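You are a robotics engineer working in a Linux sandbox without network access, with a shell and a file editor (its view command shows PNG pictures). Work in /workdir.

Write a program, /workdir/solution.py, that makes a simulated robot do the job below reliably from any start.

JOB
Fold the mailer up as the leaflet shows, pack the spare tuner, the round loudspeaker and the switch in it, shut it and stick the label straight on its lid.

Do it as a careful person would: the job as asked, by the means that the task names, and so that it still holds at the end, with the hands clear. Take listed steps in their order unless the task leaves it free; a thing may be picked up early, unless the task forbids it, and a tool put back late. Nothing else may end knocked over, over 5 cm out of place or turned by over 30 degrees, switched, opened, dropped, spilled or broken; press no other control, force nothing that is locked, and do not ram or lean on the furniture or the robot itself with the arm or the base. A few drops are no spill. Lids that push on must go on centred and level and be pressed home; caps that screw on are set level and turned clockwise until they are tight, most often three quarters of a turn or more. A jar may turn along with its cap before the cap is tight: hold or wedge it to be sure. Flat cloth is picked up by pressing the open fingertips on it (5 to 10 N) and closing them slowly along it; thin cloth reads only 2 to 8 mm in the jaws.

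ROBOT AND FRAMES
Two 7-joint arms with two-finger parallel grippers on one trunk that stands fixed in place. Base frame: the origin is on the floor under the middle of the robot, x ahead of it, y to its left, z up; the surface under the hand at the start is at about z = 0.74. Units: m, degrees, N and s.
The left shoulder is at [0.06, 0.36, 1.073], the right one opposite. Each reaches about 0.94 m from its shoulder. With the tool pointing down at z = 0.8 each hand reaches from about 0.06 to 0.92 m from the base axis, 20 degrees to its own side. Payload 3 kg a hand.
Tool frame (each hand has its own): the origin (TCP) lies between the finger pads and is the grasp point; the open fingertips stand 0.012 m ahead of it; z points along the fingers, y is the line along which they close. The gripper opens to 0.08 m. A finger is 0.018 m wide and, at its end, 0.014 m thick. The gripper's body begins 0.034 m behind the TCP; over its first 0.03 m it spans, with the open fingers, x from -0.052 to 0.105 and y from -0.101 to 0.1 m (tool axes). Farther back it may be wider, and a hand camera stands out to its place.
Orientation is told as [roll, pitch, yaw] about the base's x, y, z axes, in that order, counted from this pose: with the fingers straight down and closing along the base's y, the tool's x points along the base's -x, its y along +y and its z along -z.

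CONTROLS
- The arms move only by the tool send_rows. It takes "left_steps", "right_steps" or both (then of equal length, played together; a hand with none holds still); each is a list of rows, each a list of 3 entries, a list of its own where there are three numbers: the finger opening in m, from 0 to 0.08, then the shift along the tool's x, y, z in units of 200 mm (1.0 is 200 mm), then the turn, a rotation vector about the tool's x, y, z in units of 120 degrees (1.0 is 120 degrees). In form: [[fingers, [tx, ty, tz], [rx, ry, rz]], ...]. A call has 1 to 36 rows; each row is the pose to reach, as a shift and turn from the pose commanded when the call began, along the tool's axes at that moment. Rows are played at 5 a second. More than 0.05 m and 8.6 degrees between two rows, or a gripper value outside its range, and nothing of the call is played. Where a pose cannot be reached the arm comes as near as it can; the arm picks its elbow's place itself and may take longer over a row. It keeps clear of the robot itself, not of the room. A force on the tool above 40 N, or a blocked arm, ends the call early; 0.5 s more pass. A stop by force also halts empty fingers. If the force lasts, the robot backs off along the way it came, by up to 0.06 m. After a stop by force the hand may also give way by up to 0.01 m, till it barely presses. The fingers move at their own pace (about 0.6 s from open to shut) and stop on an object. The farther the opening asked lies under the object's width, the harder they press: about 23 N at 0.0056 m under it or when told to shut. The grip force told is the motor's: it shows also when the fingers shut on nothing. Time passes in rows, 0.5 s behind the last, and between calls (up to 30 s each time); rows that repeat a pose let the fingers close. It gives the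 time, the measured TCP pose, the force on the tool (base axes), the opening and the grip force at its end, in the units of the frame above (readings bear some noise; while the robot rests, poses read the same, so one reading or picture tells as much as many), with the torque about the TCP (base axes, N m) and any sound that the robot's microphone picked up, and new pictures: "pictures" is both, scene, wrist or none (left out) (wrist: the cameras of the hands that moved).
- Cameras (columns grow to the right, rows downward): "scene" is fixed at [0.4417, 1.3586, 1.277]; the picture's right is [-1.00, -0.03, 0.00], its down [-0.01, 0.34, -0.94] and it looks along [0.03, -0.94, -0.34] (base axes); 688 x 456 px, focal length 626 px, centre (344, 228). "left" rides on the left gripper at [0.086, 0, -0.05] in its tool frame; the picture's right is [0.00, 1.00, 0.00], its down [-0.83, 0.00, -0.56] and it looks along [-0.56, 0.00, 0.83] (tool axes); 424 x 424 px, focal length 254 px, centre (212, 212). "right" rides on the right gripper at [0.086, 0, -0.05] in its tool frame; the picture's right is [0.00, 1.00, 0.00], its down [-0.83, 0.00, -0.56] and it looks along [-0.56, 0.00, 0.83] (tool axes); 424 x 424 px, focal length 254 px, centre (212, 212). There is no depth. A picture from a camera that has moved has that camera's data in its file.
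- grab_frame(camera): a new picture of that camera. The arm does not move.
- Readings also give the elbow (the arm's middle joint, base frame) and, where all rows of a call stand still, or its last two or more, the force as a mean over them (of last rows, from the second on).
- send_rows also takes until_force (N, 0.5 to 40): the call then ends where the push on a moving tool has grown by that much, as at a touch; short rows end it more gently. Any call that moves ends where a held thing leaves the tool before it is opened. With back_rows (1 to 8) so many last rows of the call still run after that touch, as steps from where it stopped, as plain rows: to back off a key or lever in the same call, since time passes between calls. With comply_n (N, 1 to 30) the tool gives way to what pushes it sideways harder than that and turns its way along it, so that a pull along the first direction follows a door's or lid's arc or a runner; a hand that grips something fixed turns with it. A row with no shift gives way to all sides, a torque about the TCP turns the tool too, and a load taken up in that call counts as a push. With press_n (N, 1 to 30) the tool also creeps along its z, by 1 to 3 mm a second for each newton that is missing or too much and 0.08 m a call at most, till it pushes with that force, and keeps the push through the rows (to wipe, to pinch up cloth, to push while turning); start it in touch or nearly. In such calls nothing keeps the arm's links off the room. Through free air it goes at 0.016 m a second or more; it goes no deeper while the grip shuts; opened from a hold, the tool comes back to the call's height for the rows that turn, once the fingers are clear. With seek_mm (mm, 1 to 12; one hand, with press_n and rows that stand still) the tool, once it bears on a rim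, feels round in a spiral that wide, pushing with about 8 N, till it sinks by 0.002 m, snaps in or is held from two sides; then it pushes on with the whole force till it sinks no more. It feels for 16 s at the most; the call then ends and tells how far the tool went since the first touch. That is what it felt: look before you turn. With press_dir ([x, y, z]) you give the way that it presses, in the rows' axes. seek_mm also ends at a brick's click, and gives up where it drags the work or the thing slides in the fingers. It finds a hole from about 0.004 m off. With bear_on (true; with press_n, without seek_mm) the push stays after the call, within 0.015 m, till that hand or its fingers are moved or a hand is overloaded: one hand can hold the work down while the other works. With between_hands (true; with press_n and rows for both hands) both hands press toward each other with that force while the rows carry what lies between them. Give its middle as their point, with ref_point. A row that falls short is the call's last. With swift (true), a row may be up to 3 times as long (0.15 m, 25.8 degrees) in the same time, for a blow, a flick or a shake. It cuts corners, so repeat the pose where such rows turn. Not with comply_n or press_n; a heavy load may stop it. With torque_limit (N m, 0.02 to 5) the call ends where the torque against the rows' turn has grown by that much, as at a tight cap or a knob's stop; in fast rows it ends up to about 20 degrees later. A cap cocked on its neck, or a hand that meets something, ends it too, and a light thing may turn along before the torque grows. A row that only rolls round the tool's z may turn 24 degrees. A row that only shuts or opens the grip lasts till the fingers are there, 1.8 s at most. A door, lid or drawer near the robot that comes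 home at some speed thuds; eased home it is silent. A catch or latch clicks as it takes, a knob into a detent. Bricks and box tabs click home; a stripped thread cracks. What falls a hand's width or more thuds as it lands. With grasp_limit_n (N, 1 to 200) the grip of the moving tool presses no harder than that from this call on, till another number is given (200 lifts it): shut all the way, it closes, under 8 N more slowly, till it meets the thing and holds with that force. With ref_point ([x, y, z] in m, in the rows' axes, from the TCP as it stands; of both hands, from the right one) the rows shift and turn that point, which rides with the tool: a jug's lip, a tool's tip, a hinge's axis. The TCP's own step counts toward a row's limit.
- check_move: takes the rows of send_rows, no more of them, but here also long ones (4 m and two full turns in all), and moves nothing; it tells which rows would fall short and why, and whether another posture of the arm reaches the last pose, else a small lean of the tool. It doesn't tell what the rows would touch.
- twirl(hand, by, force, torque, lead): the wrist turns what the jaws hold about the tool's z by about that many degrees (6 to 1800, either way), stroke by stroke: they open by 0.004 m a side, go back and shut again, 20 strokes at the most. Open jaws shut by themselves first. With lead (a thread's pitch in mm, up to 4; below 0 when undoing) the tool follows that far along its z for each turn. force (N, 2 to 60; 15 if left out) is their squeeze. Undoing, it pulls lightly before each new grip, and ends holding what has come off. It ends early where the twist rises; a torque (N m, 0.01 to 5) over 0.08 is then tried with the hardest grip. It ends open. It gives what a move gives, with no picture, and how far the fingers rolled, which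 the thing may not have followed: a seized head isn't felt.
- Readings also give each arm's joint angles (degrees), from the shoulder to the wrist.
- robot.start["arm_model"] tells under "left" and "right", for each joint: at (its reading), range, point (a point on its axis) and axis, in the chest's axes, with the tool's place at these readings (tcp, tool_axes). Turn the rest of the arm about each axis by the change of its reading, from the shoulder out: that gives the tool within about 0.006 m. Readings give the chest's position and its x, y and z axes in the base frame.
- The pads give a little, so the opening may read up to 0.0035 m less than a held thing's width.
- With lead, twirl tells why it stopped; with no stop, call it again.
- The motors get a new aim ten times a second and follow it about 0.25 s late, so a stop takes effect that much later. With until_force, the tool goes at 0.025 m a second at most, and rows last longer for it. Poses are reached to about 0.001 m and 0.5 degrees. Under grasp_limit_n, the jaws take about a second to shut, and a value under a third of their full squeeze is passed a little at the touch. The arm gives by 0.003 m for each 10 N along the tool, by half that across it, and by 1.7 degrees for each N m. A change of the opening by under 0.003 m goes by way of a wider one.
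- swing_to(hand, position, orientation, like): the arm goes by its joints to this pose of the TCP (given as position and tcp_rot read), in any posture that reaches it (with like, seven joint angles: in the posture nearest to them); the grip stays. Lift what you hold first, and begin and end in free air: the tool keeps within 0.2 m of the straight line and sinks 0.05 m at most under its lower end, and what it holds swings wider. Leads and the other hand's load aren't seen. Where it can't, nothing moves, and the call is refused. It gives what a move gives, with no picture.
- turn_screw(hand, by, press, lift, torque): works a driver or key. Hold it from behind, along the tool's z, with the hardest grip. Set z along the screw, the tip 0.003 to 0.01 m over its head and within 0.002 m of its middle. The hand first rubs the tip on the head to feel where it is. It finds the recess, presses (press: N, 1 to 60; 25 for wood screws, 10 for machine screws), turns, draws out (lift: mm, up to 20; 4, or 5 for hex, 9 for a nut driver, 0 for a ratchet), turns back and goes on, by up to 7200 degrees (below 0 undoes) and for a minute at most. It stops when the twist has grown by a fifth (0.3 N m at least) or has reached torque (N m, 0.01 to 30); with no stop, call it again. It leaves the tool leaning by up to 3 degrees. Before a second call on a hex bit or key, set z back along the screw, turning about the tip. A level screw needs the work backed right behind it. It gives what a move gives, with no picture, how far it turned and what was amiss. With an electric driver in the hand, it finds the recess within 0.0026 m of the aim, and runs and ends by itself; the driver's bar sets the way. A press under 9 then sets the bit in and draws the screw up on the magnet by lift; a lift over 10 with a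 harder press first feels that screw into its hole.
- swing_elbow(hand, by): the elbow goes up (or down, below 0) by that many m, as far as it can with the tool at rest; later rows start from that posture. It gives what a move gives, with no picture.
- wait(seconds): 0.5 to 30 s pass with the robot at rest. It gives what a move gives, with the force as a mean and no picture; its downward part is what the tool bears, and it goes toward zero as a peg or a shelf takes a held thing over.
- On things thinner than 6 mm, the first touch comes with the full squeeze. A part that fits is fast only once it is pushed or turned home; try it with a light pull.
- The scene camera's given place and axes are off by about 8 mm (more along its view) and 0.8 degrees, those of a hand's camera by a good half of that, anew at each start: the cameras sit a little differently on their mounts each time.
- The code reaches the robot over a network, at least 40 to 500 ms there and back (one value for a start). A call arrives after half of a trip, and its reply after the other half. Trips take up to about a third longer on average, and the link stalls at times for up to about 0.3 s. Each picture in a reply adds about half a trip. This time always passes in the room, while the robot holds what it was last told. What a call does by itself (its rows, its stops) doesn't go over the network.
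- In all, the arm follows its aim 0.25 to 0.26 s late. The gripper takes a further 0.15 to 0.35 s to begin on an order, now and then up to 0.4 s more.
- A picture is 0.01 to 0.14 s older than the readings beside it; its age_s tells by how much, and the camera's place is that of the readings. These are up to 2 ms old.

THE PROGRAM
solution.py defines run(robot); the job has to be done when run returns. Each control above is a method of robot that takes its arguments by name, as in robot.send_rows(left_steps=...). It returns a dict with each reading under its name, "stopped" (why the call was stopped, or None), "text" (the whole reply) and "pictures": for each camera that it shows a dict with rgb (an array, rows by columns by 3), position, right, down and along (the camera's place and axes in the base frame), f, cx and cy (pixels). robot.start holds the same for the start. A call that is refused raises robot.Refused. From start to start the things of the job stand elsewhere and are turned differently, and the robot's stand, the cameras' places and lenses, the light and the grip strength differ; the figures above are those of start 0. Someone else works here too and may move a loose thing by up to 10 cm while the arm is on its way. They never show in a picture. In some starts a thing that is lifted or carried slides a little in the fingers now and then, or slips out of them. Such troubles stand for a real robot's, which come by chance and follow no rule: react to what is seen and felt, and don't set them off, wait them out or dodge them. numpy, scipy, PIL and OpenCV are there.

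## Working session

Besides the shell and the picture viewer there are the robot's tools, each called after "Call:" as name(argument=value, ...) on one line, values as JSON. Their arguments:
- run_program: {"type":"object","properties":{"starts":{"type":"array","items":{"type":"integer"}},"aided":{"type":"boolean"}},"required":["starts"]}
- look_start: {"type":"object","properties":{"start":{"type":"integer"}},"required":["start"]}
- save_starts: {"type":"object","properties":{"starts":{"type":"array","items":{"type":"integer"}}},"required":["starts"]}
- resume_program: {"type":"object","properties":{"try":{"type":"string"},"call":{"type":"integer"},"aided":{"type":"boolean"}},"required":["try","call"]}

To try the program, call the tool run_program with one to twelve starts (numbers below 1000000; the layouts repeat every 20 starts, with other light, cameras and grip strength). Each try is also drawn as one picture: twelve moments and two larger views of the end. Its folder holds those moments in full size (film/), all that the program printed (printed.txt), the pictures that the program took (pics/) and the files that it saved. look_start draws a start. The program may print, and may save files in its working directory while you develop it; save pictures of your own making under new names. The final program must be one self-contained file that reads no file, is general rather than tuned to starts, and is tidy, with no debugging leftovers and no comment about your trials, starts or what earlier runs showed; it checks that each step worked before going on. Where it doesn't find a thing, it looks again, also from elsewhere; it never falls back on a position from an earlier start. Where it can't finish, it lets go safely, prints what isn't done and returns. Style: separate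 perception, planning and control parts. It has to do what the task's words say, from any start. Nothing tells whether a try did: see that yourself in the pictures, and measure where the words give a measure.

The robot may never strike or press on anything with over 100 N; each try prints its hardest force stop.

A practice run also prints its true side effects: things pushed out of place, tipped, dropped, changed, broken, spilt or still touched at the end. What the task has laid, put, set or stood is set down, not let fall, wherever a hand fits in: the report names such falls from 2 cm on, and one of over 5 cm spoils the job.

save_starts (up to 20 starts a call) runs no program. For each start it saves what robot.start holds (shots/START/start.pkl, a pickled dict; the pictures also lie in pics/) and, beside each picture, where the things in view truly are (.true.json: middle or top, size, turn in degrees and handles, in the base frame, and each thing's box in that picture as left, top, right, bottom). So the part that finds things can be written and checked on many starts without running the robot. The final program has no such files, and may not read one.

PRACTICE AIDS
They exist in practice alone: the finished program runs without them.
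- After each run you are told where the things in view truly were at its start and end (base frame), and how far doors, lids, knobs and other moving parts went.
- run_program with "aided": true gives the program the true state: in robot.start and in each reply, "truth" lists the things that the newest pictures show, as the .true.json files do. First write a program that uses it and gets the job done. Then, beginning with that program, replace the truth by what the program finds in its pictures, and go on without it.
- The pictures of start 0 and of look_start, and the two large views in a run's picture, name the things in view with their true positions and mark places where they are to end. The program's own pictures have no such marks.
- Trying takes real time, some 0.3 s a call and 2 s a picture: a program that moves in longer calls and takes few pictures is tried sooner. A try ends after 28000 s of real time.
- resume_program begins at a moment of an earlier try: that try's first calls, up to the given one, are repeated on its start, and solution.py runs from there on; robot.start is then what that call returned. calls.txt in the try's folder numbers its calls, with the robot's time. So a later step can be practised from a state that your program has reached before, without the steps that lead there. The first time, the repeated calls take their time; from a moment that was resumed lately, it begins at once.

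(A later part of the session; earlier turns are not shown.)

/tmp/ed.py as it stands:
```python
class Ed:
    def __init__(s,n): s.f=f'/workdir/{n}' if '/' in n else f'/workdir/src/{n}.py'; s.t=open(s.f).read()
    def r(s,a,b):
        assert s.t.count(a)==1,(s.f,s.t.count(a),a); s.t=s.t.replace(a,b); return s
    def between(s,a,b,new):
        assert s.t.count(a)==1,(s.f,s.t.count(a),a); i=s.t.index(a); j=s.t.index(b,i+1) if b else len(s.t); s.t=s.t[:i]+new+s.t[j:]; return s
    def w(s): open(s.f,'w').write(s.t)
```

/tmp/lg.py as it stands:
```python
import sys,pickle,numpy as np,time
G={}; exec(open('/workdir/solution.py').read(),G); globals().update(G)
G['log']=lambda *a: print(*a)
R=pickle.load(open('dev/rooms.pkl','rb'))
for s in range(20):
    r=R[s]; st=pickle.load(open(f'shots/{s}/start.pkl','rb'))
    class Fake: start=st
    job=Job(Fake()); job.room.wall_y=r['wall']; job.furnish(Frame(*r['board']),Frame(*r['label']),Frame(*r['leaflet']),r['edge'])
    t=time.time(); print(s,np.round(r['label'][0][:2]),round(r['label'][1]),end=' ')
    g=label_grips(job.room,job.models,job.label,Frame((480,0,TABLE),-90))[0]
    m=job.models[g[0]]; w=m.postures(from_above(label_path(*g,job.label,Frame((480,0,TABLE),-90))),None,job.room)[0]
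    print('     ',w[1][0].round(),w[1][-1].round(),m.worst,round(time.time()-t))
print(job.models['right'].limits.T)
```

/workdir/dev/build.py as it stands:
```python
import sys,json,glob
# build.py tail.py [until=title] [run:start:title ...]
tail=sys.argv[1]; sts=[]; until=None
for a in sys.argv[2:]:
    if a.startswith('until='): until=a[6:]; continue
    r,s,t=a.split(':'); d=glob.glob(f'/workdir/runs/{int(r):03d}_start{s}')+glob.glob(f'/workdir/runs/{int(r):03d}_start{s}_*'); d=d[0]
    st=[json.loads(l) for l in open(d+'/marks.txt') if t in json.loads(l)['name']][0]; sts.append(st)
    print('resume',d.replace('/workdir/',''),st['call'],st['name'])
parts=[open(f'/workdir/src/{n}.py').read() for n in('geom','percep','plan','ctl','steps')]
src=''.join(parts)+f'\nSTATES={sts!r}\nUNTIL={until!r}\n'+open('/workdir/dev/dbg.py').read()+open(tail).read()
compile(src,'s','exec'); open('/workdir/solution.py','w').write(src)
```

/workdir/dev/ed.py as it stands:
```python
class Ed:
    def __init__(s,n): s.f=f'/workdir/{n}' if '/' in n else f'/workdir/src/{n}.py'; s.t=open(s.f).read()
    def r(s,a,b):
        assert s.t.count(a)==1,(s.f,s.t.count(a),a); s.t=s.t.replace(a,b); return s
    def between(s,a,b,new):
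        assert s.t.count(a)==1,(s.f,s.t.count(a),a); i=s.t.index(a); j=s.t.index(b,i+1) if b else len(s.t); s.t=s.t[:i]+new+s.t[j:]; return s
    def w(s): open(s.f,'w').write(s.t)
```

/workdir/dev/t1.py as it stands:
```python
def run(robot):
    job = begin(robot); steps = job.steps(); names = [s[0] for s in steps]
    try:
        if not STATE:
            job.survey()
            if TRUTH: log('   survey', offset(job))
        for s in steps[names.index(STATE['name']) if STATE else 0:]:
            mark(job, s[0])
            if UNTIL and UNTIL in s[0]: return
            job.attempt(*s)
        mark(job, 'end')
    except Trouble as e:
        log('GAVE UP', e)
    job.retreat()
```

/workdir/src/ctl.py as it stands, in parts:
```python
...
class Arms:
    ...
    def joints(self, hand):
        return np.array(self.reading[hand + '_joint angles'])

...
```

```bash
cd /workdir && cat > /tmp/e1.py <<'E'
exec(open('/workdir/dev/ed.py').read())
Ed('plan').r('''np.exp((np.abs(joints[:, 4]) - 115) / 15)''','''np.exp((np.abs(joints[:, 4]) - 145) / 20)''').r('''((34, 0.1), (44, 0.1), (54, 0.1), (37, 30), (46, 30), (46, 50))''','''((34, 0.1), (44, 0.1), (54, 0.1), (37, 30), (46, 30), (56, 30), (46, 50), (56, 50))''').w()
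Ed('steps').r('joints, splits=2','joints, splits=3').w()
E
python /tmp/e1.py && python dev/build.py dev/t1.py && python /tmp/lg.py
```

```text
0 [ 453. -247.] -80    label grips [(5.3, 'right', 56, 50), (5.7, 'left', 54, 0.1), (5.7, 'left', 54, -0.1)]
      [  6. -26.  34. 158. -53.  60. -13.] [ 23.  48.  39. 106. -68.  96.  22.] [0.3 0.1 0.  0.  0.  0.1 0.4 0.2 0.1 0. ] 3
1 [ 497. -402.] -77    label grips [(5.7, 'right', 46, 30), (5.9, 'right', 56, -50), (6.7, 'right', 46, -50)]
      [ -45.  -33.   35.  155. -142.   -4.   46.] [  7.  43.  51. 123. -88.  84.  35.] [0.4 0.2 0.  0.  0.  0.  0.2 0.4 1.4 0. ] 4
2 [ 317. -341.] -92    label grips [(7.6, 'left', 56, 30), (9.7, 'left', 46, 30), (9.9, 'left', 54, -0.1)]
      [  14.   55.   78.  104. -104.   58. -151.] [ -31.   56.   62.  133. -146.   32. -135.] [0.2 0.  0.  0.  0.  0.6 1.  0.  1.2 0. ] 3
3 [ 396. -409.] -117    label grips [(5.5, 'right', 56, 50), (6.2, 'right', 46, 50), (9.1, 'left', 34, 0.1)]
      [ -4. -29.  28. 160. -42.  76.  -7.] [ 23.  48.  39. 106. -68.  96.  22.] [0.5 0.  0.  0.  0.  0.1 0.4 0.4 0.1 0. ] 4
4 [ 336. -244.] -109    label grips [(4.4, 'left', 34, 0.1), (4.4, 'left', 34, -0.1), (4.5, 'left', 44, 0.1)]
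      [   7.   39.   81.  122. -104.   76. -154.] [  -6.   44.   58.  136. -125.   73. -129.] [0.  0.  0.  0.  0.  0.1 0.8 0.  0.5 0. ] 3
5 [ 522. -421.] -99    label grips [(4.5, 'right', 46, 50), (4.7, 'right', 56, 30), (4.7, 'right', 56, 50)]
      [-22. -20.  33. 154. -70.  55.   1.] [ 20.  52.  44. 107. -76. 103.  32.] [0.1 0.  0.  0.  0.  0.1 0.4 0.1 0.2 0. ] 4
6 [ 424. -388.] -81    label grips [(10.0, 'right', 56, -50), (10.4, 'left', 56, 30), (12.7, 'left', 46, 30)]
      [-16. -26. -18. 159.  50.  74.   7.] [ 25.  23.  11. 139. 143.  40. -32.] [0.6 0.  0.  0.  0.  0.  0.1 4.4 0.9 0. ] 4
7 [ 455. -413.] -113    label grips [(4.6, 'right', 46, 50), (4.8, 'right', 56, 50), (6.1, 'right', 54, -0.1)]
      [-16. -24.  37. 156. -52.  69.   2.] [ 20.  52.  45. 106. -76. 103.  32.] [0.2 0.  0.  0.  0.  0.1 0.4 0.1 0.1 0. ] 4
8 [ 438. -483.] -74    label grips [(12.0, 'right', 54, 0.1), (12.6, 'right', 56, -50), (17.5, 'right', 54, -0.1)]
      [  16.  -20.  -54.  143. -153.  -31.   13.] [ 160.  -44. -117.  136. -112.   55.   35.] [3.7 0.5 0.  1.6 0.1 0.  0.  1.  1.9 0.1] 3
9 [ 431. -363.] -104    label grips [(5.4, 'right', 56, 50), (6.3, 'right', 46, 50), (8.1, 'left', 44, 0.1)]
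      [ -5. -28.  33. 159. -45.  68. -11.] [ 21.  49.  42. 105. -70.  98.  23.] [0.3 0.1 0.  0.  0.  0.1 0.4 0.3 0.1 0. ] 3
10 [ 455. -447.] -76    label grips [(6.6, 'right', 56, -50), (7.8, 'right', 46, -50), (10.3, 'right', 56, 30)]
      [-21. -11. -18. 145.  47.  83.   0.] [ 19.  23.  16. 138. 143.  39. -34.] [0.2 0.  0.  0.5 0.2 0.  0.1 0.6 0.9 0. ] 4
11 [ 554. -139.] -121    label grips [(2.6, 'right', 34, 0.1), (2.6, 'right', 34, -0.1), (3.0, 'right', 44, 0.1)]
      [  1.  -6.  40. 139. -72.  52.  34.] [   9.   29.   40.  139. -121.   59.   60.] [0.  0.  0.  0.1 0.  0.  0.1 0.  0.4 0. ] 3
12 [ 331. -374.] -106    label grips [(8.3, 'left', 56, 30), (9.3, 'left', 54, 0.1), (9.3, 'left', 54, -0.1)]
      [  17.   52.   69.   98.  -95.   39. -168.] [ -25.   48.   58.  132. -149.   27. -125.] [0.3 0.  0.  0.  0.  0.7 1.3 0.  1.4 0. ] 4
13 [ 480. -377.] -61    label grips [(5.7, 'right', 56, -50), (6.6, 'right', 46, -50), (8.5, 'right', 56, 30)]
      [-13.  -6. -14. 139.  46.  87.  -2.] [ 20.  23.  15. 139. 143.  39. -33.] [0.1 0.  0.  0.5 0.  0.  0.1 0.1 0.9 0. ] 4
14 [ 541. -460.] -65    label grips [(5.6, 'right', 56, 50), (6.0, 'right', 46, 50), (6.8, 'right', 56, 30)]
      [ -40.  -21.   26.  153. -116.   16.   -1.] [ 19.  51.  44. 105. -71. 100.  23.] [0.1 0.1 0.  0.  0.  0.1 0.3 0.1 0.9 0. ] 3
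15 [ 485. -401.] -61    label grips [(8.3, 'right', 56, 50), (9.0, 'right', 46, 50), (12.6, 'right', 56, -30)]
      [ -47.  -40.   39.  162. -117.    3.    8.] [ 15.  54.  49. 105. -74. 103.  24.] [0.7 0.4 0.  0.  0.  0.1 0.4 1.8 0.8 0. ] 4
16 [ 437. -419.] -98    label grips [(12.3, 'left', 56, 30), (14.1, 'left', 46, 30), (18.4, 'right', 56, -50)]
      [  26.   64.   67.   75.  -94.   45. -178.] [ -26.   50.   59.  132. -148.   28. -127.] [0.3 0.1 0.  0.  0.  3.3 2.6 0.  1.3 0. ] 4
17 [ 366. -393.] -96    label grips [(9.3, 'left', 56, 30), (11.0, 'left', 46, 30), (14.3, 'left', 54, 0.1)]
      [  22.   57.   69.   89.  -98.   48. -164.] [ -26.   50.   59.  132. -148.   28. -127.] [0.3 0.  0.  0.  0.  1.1 1.9 0.  1.3 0. ] 4
18 [ 535. -276.] -89    label grips [(4.0, 'right', 46, 30), (4.2, 'right', 56, 30), (4.2, 'right', 37, 30)]
      [ -2. -23.  23. 156. -70.  36.  -2.] [ 19.  36.  38. 123. -81.  75.  35.] [0.2 0.  0.  0.  0.  0.  0.2 0.2 0.2 0. ] 3
19 [ 420. -330.] -113    label grips [(4.4, 'right', 46, 50), (4.8, 'right', 56, 50), (5.3, 'left', 34, 0.1)]
      [ -3. -22.  40. 153. -42.  80.   7.] [ 22.  50.  42. 107. -74. 101.  32.] [0.1 0.  0.  0.  0.  0.1 0.4 0.  0.1 0. ] 3
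[[-164.  -99. -164.    6. -164.  -33. -209.]
 [ 164.   99.  164.  174.  164.  179.  119.]]
```

Call:
run_program(starts=[1,2,3,4], aided=true)

```text
start 1: the program ran to its end; ended at 1343 s after 605 calls; force stops 3, the hardest at 40 N; side effects: none; picture: runs/072_start1/film.png
truly, at the start (base frame, m): mailer middle [0.544, -0.058, 0.741], turned 39.0 degrees; spare tuner middle [0.648, 0.411, 0.753], turned 26.0 degrees; mailer inside top [0.542, -0.055, 0.743], turned 39.0 degrees; round loudspeaker middle [0.578, 0.372, 0.757], turned -64.0 degrees; switch middle [0.507, 0.337, 0.755], turned -64.0 degrees; label middle [0.497, -0.402, 0.815], turned -76.0 degrees; mailer front wall middle [0.595, -0.121, 0.741], turned to 0.0 degrees (shut 90.0, open 0.0); mailer left front ear middle [0.506, -0.191, 0.741], turned to -0.0 degrees (shut 90.0, open 0.0); mailer left outer wall middle [0.45, -0.134, 0.741], turned to -0.0 degrees (shut 90.0, open 0.0); mailer right front ear middle [0.682, -0.049, 0.741], turned to -0.0 degrees (shut 90.0, open 0.0); mailer left wall top middle [0.426, -0.153, 0.741], turned to 0.0 degrees (shut 90.0, open 0.0); mailer leaflet middle [0.833, -0.058, 0.873], turned -95.0 degrees; order board middle [0.578, 0.372, 0.743], turned -64.0 degrees; mailer left inner wall middle [0.402, -0.172, 0.741], turned to 0.0 degrees (shut 90.0, open 0.0); mailer right outer wall middle [0.639, 0.018, 0.741], turned to -0.0 degrees (shut 90.0, open 0.0); mailer back wall middle [0.493, 0.005, 0.741], turned to -0.0 degrees (shut 90.0, open 0.0)
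truly, at the end (base frame, m): mailer middle [0.624, -0.039, 0.741], turned -107.0 degrees; spare tuner middle [0.629, 0.006, 0.75], turned 74.0 degrees; mailer inside top [0.628, -0.04, 0.743], turned -107.0 degrees; round loudspeaker middle [0.63, -0.049, 0.754], turned -62.0 degrees; switch middle [0.601, -0.087, 0.752], turned -18.0 degrees; label middle [0.497, -0.402, 0.815], turned -76.0 degrees; mailer tuck flap middle [0.675, -0.054, 0.913], turned to 62.9 degrees (shut 90.0, open 0.0); mailer right lid wing middle [0.646, -0.129, 0.851], turned to 96.3 degrees (shut 90.0, open 0.0); mailer lid middle [0.687, -0.058, 0.848], turned to -1.3 degrees (shut 90.0, open 0.0); mailer right wall top middle [0.598, -0.125, 0.797], turned to 82.5 degrees (shut 90.0, open 0.0); mailer left lid wing middle [0.692, 0.027, 0.851], turned to 87.3 degrees (shut 90.0, open 0.0); mailer right back ear middle [0.63, -0.135, 0.77], turned to 89.4 degrees (shut 90.0, open 0.0); mailer right inner wall middle [0.599, -0.122, 0.77], turned to 96.7 degrees (shut 90.0, open 0.0); mailer right outer wall middle [0.597, -0.128, 0.769], turned to 89.5 degrees (shut 90.0, open 0.0); mailer back wall middle [0.678, -0.055, 0.769], turned to 83.9 degrees (shut 90.0, open 0.0); order board middle [0.578, 0.372, 0.743], turned -64.0 degrees
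truly, parts that move: mailer front wall turns from 90 (shut) to 0 (open) degrees: 0 at the start, 0 to 139.8 on the way, 89.9 at the end; mailer left front ear turns from 90 (shut) to 0 (open) degrees: -0 at the start, -7.1 to 161.3 on the way, 89.5 at the end; mailer left outer wall turns from 90 (shut) to 0 (open) degrees: -0 at the start, -0 to 90.5 on the way, 89.5 at the end; mailer right front ear turns from 90 (shut) to 0 (open) degrees: -0 at the start, -1.1 to 162.2 on the way, 89.5 at the end; mailer left wall top turns from 90 (shut) to 0 (open) degrees: 0 at the start, -0.2 to 98.7 on the way, 89.8 at the end; mailer left inner wall turns from 90 (shut) to 0 (open) degrees: 0 at the start, 0 to 105.1 on the way, 89.4 at the end; mailer right outer wall turns from 90 (shut) to 0 (open) degrees: -0 at the start, -0 to 90.6 on the way, 89.5 at the end; mailer back wall turns from 90 (shut) to 0 (open) degrees: -0 at the start, -0 to 90.1 on the way, 83.9 at the end
pack the switch: the left hand does not hold the switch
crease the tuck flap: not as it should be: tuck flap
shut the lid: stopped in row 5 (left hand): the force on the tool passed its limit at 40 N (the readings are from after the stop); the commanded pose is now the measured one
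shut the lid: stopped in row 5 (left hand): the force on the tool passed its limit at 40 N (the readings are from after the stop); the commanded pose is now the measured one
shut the lid: stopped in row 5 (left hand): the force on the tool passed its limit at 40 N (the readings are from after the stop); the commanded pose is now the measured one

start 2: the program ran to its end; ended at 315 s after 124 calls; force stops 4, the hardest at 40 N; side effects: none; picture: runs/072_start2/film.png
truly, at the start (base frame, m): mailer middle [0.314, -0.048, 0.741], turned -85.0 degrees; spare tuner middle [0.418, 0.311, 0.753], turned -145.0 degrees; mailer inside top [0.318, -0.048, 0.743], turned -85.0 degrees; round loudspeaker middle [0.481, 0.36, 0.757], turned 125.0 degrees; switch middle [0.546, 0.406, 0.755], turned 125.0 degrees; label middle [0.317, -0.341, 0.815], turned -92.0 degrees; order board middle [0.481, 0.36, 0.743], turned 125.0 degrees; mailer leaflet middle [0.733, -0.134, 0.873], turned -92.0 degrees; mailer right lid wing middle [0.484, -0.135, 0.741], turned to 0.0 degrees (shut 90.0, open 0.0); mailer tuck flap middle [0.549, -0.027, 0.741], turned to -0.0 degrees (shut 90.0, open 0.0); mailer lid middle [0.473, -0.034, 0.741], turned to -0.0 degrees (shut 90.0, open 0.0); mailer right back ear middle [0.403, -0.154, 0.741], turned to 0.0 degrees (shut 90.0, open 0.0); mailer back wall middle [0.395, -0.041, 0.741], turned to -0.0 degrees (shut 90.0, open 0.0); mailer left inner wall middle [0.297, 0.133, 0.741], turned to 0.0 degrees (shut 90.0, open 0.0); mailer left lid wing middle [0.465, 0.068, 0.741], turned to 0.0 degrees (shut 90.0, open 0.0); mailer right outer wall middle [0.325, -0.169, 0.741], turned to -0.0 degrees (shut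 90.0, open 0.0)
truly, at the end (base frame, m): mailer middle [0.335, -0.047, 0.742], turned -87.0 degrees; spare tuner middle [0.418, 0.311, 0.753], turned -145.0 degrees; mailer inside top [0.339, -0.047, 0.743], turned -87.0 degrees; round loudspeaker middle [0.481, 0.36, 0.757], turned 125.0 degrees; switch middle [0.546, 0.406, 0.755], turned 125.0 degrees; label middle [0.317, -0.341, 0.815], turned -92.0 degrees; label feeder middle [0.367, -0.342, 0.777], turned -92.0 degrees; mailer left outer wall middle [0.328, 0.074, 0.742], turned to 0.5 degrees (shut 90.0, open 0.0); mailer left back ear middle [0.407, 0.071, 0.742], turned to 0.6 degrees (shut 90.0, open 0.0); mailer left wall top middle [0.326, 0.105, 0.742], turned to -0.1 degrees (shut 90.0, open 0.0); mailer left front ear middle [0.25, 0.061, 0.75], turned to 0.0 degrees (shut 90.0, open 0.0); mailer left inner wall middle [0.324, 0.135, 0.742], turned to -0.0 degrees (shut 90.0, open 0.0); mailer back wall middle [0.416, -0.042, 0.742], turned to -0.0 degrees (shut 90.0, open 0.0); mailer front wall middle [0.256, -0.052, 0.751], turned to 19.5 degrees (shut 90.0, open 0.0); mailer left lid wing middle [0.49, 0.064, 0.742], turned to 0.2 degrees (shut 90.0, open 0.0); mailer right inner wall middle [0.345, -0.229, 0.742], turned to -0.0 degrees (shut 90.0, open 0.0)
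truly, parts that move: mailer right lid wing turns from 90 (shut) to 0 (open) degrees: 0 at the start, 0 to 0.2 on the way, 0.2 at the end; mailer tuck flap turns from 90 (shut) to 0 (open) degrees: -0 at the start, -0 to -0 on the way, 0 at the end; mailer lid turns from 90 (shut) to 0 (open) degrees: -0 at the start, -0.1 to 0.1 on the way, 0 at the end; mailer right back ear turns from 90 (shut) to 0 (open) degrees: 0 at the start, 0 to 0.4 on the way, 0.4 at the end; mailer back wall turns from 90 (shut) to 0 (open) degrees: -0 at the start, -0 to 0.1 on the way, -0 at the end; mailer left inner wall turns from 90 (shut) to 0 (open) degrees: 0 at the start, 0 to 0 on the way, -0 at the end; mailer left lid wing turns from 90 (shut) to 0 (open) degrees: 0 at the start, 0 to 0.2 on the way, 0.2 at the end; mailer right outer wall turns from 90 (shut) to 0 (open) degrees: -0 at the start, -0 to 0.9 on the way, 0.3 at the end
raise the front wall: left hand out of reach, approached as far as the arm can
raise the front wall: left hand out of reach, approached as far as the arm can
raise the front wall: not as it should be: front wall

start 3: the program ran to its end; ended at 1649 s after 695 calls; force stops 0; side effects: pc label is still touched; picture: runs/072_start3/film.png
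truly, at the start (base frame, m): mailer middle [0.407, -0.033, 0.742], turned -119.0 degrees; spare tuner middle [0.458, 0.212, 0.753], turned -71.0 degrees; mailer inside top [0.411, -0.035, 0.743], turned -119.0 degrees; round loudspeaker middle [0.429, 0.287, 0.757], turned -161.0 degrees; switch middle [0.402, 0.362, 0.755], turned -161.0 degrees; label middle [0.396, -0.409, 0.815], turned -117.0 degrees; order board middle [0.429, 0.287, 0.743], turned -161.0 degrees; mailer right lid wing middle [0.5, -0.2, 0.742], turned to 0.0 degrees (shut 90.0, open 0.0); mailer lid middle [0.548, -0.11, 0.742], turned to -0.0 degrees (shut 90.0, open 0.0); mailer tuck flap middle [0.615, -0.146, 0.742], turned to 0.0 degrees (shut 90.0, open 0.0); mailer right back ear middle [0.423, -0.171, 0.742], turned to -0.0 degrees (shut 90.0, open 0.0); mailer leaflet middle [0.768, -0.146, 0.873], turned -99.0 degrees; mailer left inner wall middle [0.495, 0.127, 0.742], turned to 0.0 degrees (shut 90.0, open 0.0); mailer back wall middle [0.479, -0.072, 0.742], turned to -0.0 degrees (shut 90.0, open 0.0); mailer left wall top middle [0.48, 0.1, 0.742], turned to 0.0 degrees (shut 90.0, open 0.0); mailer left lid wing middle [0.598, -0.021, 0.742], turned to 0.0 degrees (shut 90.0, open 0.0)
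truly, at the end (base frame, m): label middle [0.509, -0.073, 1.046], turned -90.0 degrees; mailer right wall top middle [0.52, -0.076, 0.797], turned to 82.0 degrees (shut 90.0, open 0.0); mailer lid middle [0.519, 0.014, 0.794], turned to 91.3 degrees (shut 90.0, open 0.0); mailer right lid wing middle [0.521, -0.066, 0.774], turned to 94.1 degrees (shut 90.0, open 0.0); mailer right inner wall middle [0.52, -0.072, 0.77], turned to 97.2 degrees (shut 90.0, open 0.0); mailer right outer wall middle [0.52, -0.079, 0.769], turned to 89.5 degrees (shut 90.0, open 0.0); order board middle [0.429, 0.287, 0.743], turned -161.0 degrees; mailer back wall middle [0.571, 0.015, 0.769], turned to 91.2 degrees (shut 90.0, open 0.0); mailer front wall middle [0.464, 0.013, 0.769], turned to 89.0 degrees (shut 90.0, open 0.0); mailer left wall top middle [0.516, 0.104, 0.796], turned to 91.4 degrees (shut 90.0, open 0.0); mailer leaflet middle [0.768, -0.146, 0.873], turned -99.0 degrees; mailer left inner wall middle [0.516, 0.101, 0.769], turned to 87.9 degrees (shut 90.0, open 0.0); mailer left outer wall middle [0.516, 0.108, 0.769], turned to 89.5 degrees (shut 90.0, open 0.0)
truly, parts that move: mailer right lid wing turns from 90 (shut) to 0 (open) degrees: 0 at the start, 0 to 159.4 on the way, 94.1 at the end; mailer lid turns from 90 (shut) to 0 (open) degrees: -0 at the start, -1.4 to 91.3 on the way, 91.3 at the end; mailer tuck flap turns from 90 (shut) to 0 (open) degrees: 0 at the start, 0 to 107.9 on the way, 88.2 at the end; mailer right back ear turns from 90 (shut) to 0 (open) degrees: -0 at the start, -1.2 to 158.9 on the way, 89.5 at the end; mailer left inner wall turns from 90 (shut) to 0 (open) degrees: 0 at the start, 0 to 99.2 on the way, 87.9 at the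 end; mailer back wall turns from 90 (shut) to 0 (open) degrees: -0 at the start, -0 to 91.4 on the way, 91.2 at the end; mailer left wall top turns from 90 (shut) to 0 (open) degrees: 0 at the start, -0.2 to 99.2 on the way, 91.4 at the end; mailer left lid wing turns from 90 (shut) to 0 (open) degrees: 0 at the start, 0 to 165.7 on the way, 98.5 at the end
pack the switch: the left hand does not hold the switch
shut the lid: not as it should be: lid
shut the lid: not as it should be: lid
press the label down: the label is not seen on the lid
press the label down: the label is not seen on the lid
press the label down: the label is not seen on the lid

start 4: the program ran to its end; ended at 1611 s after 640 calls; force stops 3, the hardest at 40 N; side effects: none; picture: runs/072_start4/film.png
truly, at the start (base frame, m): mailer middle [0.338, 0.045, 0.741], turned -97.0 degrees; spare tuner middle [0.459, 0.368, 0.753], turned -51.0 degrees; mailer inside top [0.342, 0.045, 0.743], turned -97.0 degrees; round loudspeaker middle [0.406, 0.428, 0.757], turned -141.0 degrees; switch middle [0.355, 0.49, 0.755], turned -141.0 degrees; label middle [0.335, -0.245, 0.815], turned -109.0 degrees; mailer tuck flap middle [0.573, 0.017, 0.741], turned to -0.0 degrees (shut 90.0, open 0.0); mailer lid middle [0.498, 0.026, 0.741], turned to -0.0 degrees (shut 90.0, open 0.0); mailer right lid wing middle [0.486, -0.075, 0.741], turned to 0.0 degrees (shut 90.0, open 0.0); mailer left lid wing middle [0.511, 0.127, 0.741], turned to 0.0 degrees (shut 90.0, open 0.0); mailer leaflet middle [0.736, 0.159, 0.873], turned -77.0 degrees; mailer back wall middle [0.419, 0.036, 0.741], turned to -0.0 degrees (shut 90.0, open 0.0); mailer right back ear middle [0.404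, -0.077, 0.741], turned to 0.0 degrees (shut 90.0, open 0.0); mailer left back ear middle [0.431, 0.148, 0.741], turned to 0.0 degrees (shut 90.0, open 0.0); order board middle [0.406, 0.428, 0.743], turned -141.0 degrees; mailer right outer wall middle [0.324, -0.075, 0.741], turned to -0.0 degrees (shut 90.0, open 0.0)
truly, at the end (base frame, m): mailer middle [0.482, 0.118, 0.741], turned -89.0 degrees; spare tuner middle [0.485, 0.161, 0.75], turned -91.0 degrees; mailer inside top [0.486, 0.118, 0.743], turned -89.0 degrees; round loudspeaker middle [0.494, 0.103, 0.754], turned -58.0 degrees; switch middle [0.476, 0.064, 0.754], turned 0.0 degrees; label middle [0.335, -0.245, 0.815], turned -109.0 degrees; mailer right wall top middle [0.484, 0.028, 0.797], turned to 80.1 degrees (shut 90.0, open 0.0); mailer lid middle [0.483, 0.118, 0.794], turned to 92.0 degrees (shut 90.0, open 0.0); mailer right lid wing middle [0.485, 0.038, 0.774], turned to 95.3 degrees (shut 90.0, open 0.0); mailer right inner wall middle [0.484, 0.032, 0.771], turned to 99.0 degrees (shut 90.0, open 0.0); mailer right outer wall middle [0.484, 0.024, 0.769], turned to 89.6 degrees (shut 90.0, open 0.0); order board middle [0.406, 0.428, 0.743], turned -141.0 degrees; mailer back wall middle [0.535, 0.119, 0.769], turned to 90.6 degrees (shut 90.0, open 0.0); mailer front wall middle [0.428, 0.117, 0.769], turned to 89.4 degrees (shut 90.0, open 0.0); mailer tuck flap middle [0.432, 0.117, 0.768], turned to 87.5 degrees (shut 90.0, open 0.0); mailer left wall top middle [0.481, 0.208, 0.796], turned to 90.7 degrees (shut 90.0, open 0.0)
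truly, parts that move: mailer tuck flap turns from 90 (shut) to 0 (open) degrees: -0 at the start, -0 to 111.1 on the way, 87.5 at the end; mailer lid turns from 90 (shut) to 0 (open) degrees: -0 at the start, -1.2 to 92 on the way, 92 at the end; mailer right lid wing turns from 90 (shut) to 0 (open) degrees: 0 at the start, 0 to 160.6 on the way, 95.3 at the end; mailer left lid wing turns from 90 (shut) to 0 (open) degrees: 0 at the start, 0 to 162.3 on the way, 95.4 at the end; mailer back wall turns from 90 (shut) to 0 (open) degrees: -0 at the start, -0 to 90.7 on the way, 90.6 at the end; mailer right back ear turns from 90 (shut) to 0 (open) degrees: 0 at the start, -1.1 to 160.4 on the way, 89.5 at the end; mailer left back ear turns from 90 (shut) to 0 (open) degrees: 0 at the start, -3.6 to 159.7 on the way, 89.5 at the end; mailer right outer wall turns from 90 (shut) to 0 (open) degrees: -0 at the start, -0 to 90.7 on the way, 89.6 at the end
raise the front wall: the fingers slipped off the front wall
close the right side: stopped in row 21 (right hand): the arm was blocked (forearm on something outside); the commanded pose is now the measured one
fold the left wing: stopped (left hand): the force on the tool passed its limit at 40 N (the readings are from after the stop); the commanded pose is now the measured one
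shut the lid: not as it should be: lid
shut the lid: not as it should be: lid
shut the lid: not as it should be: lid
```

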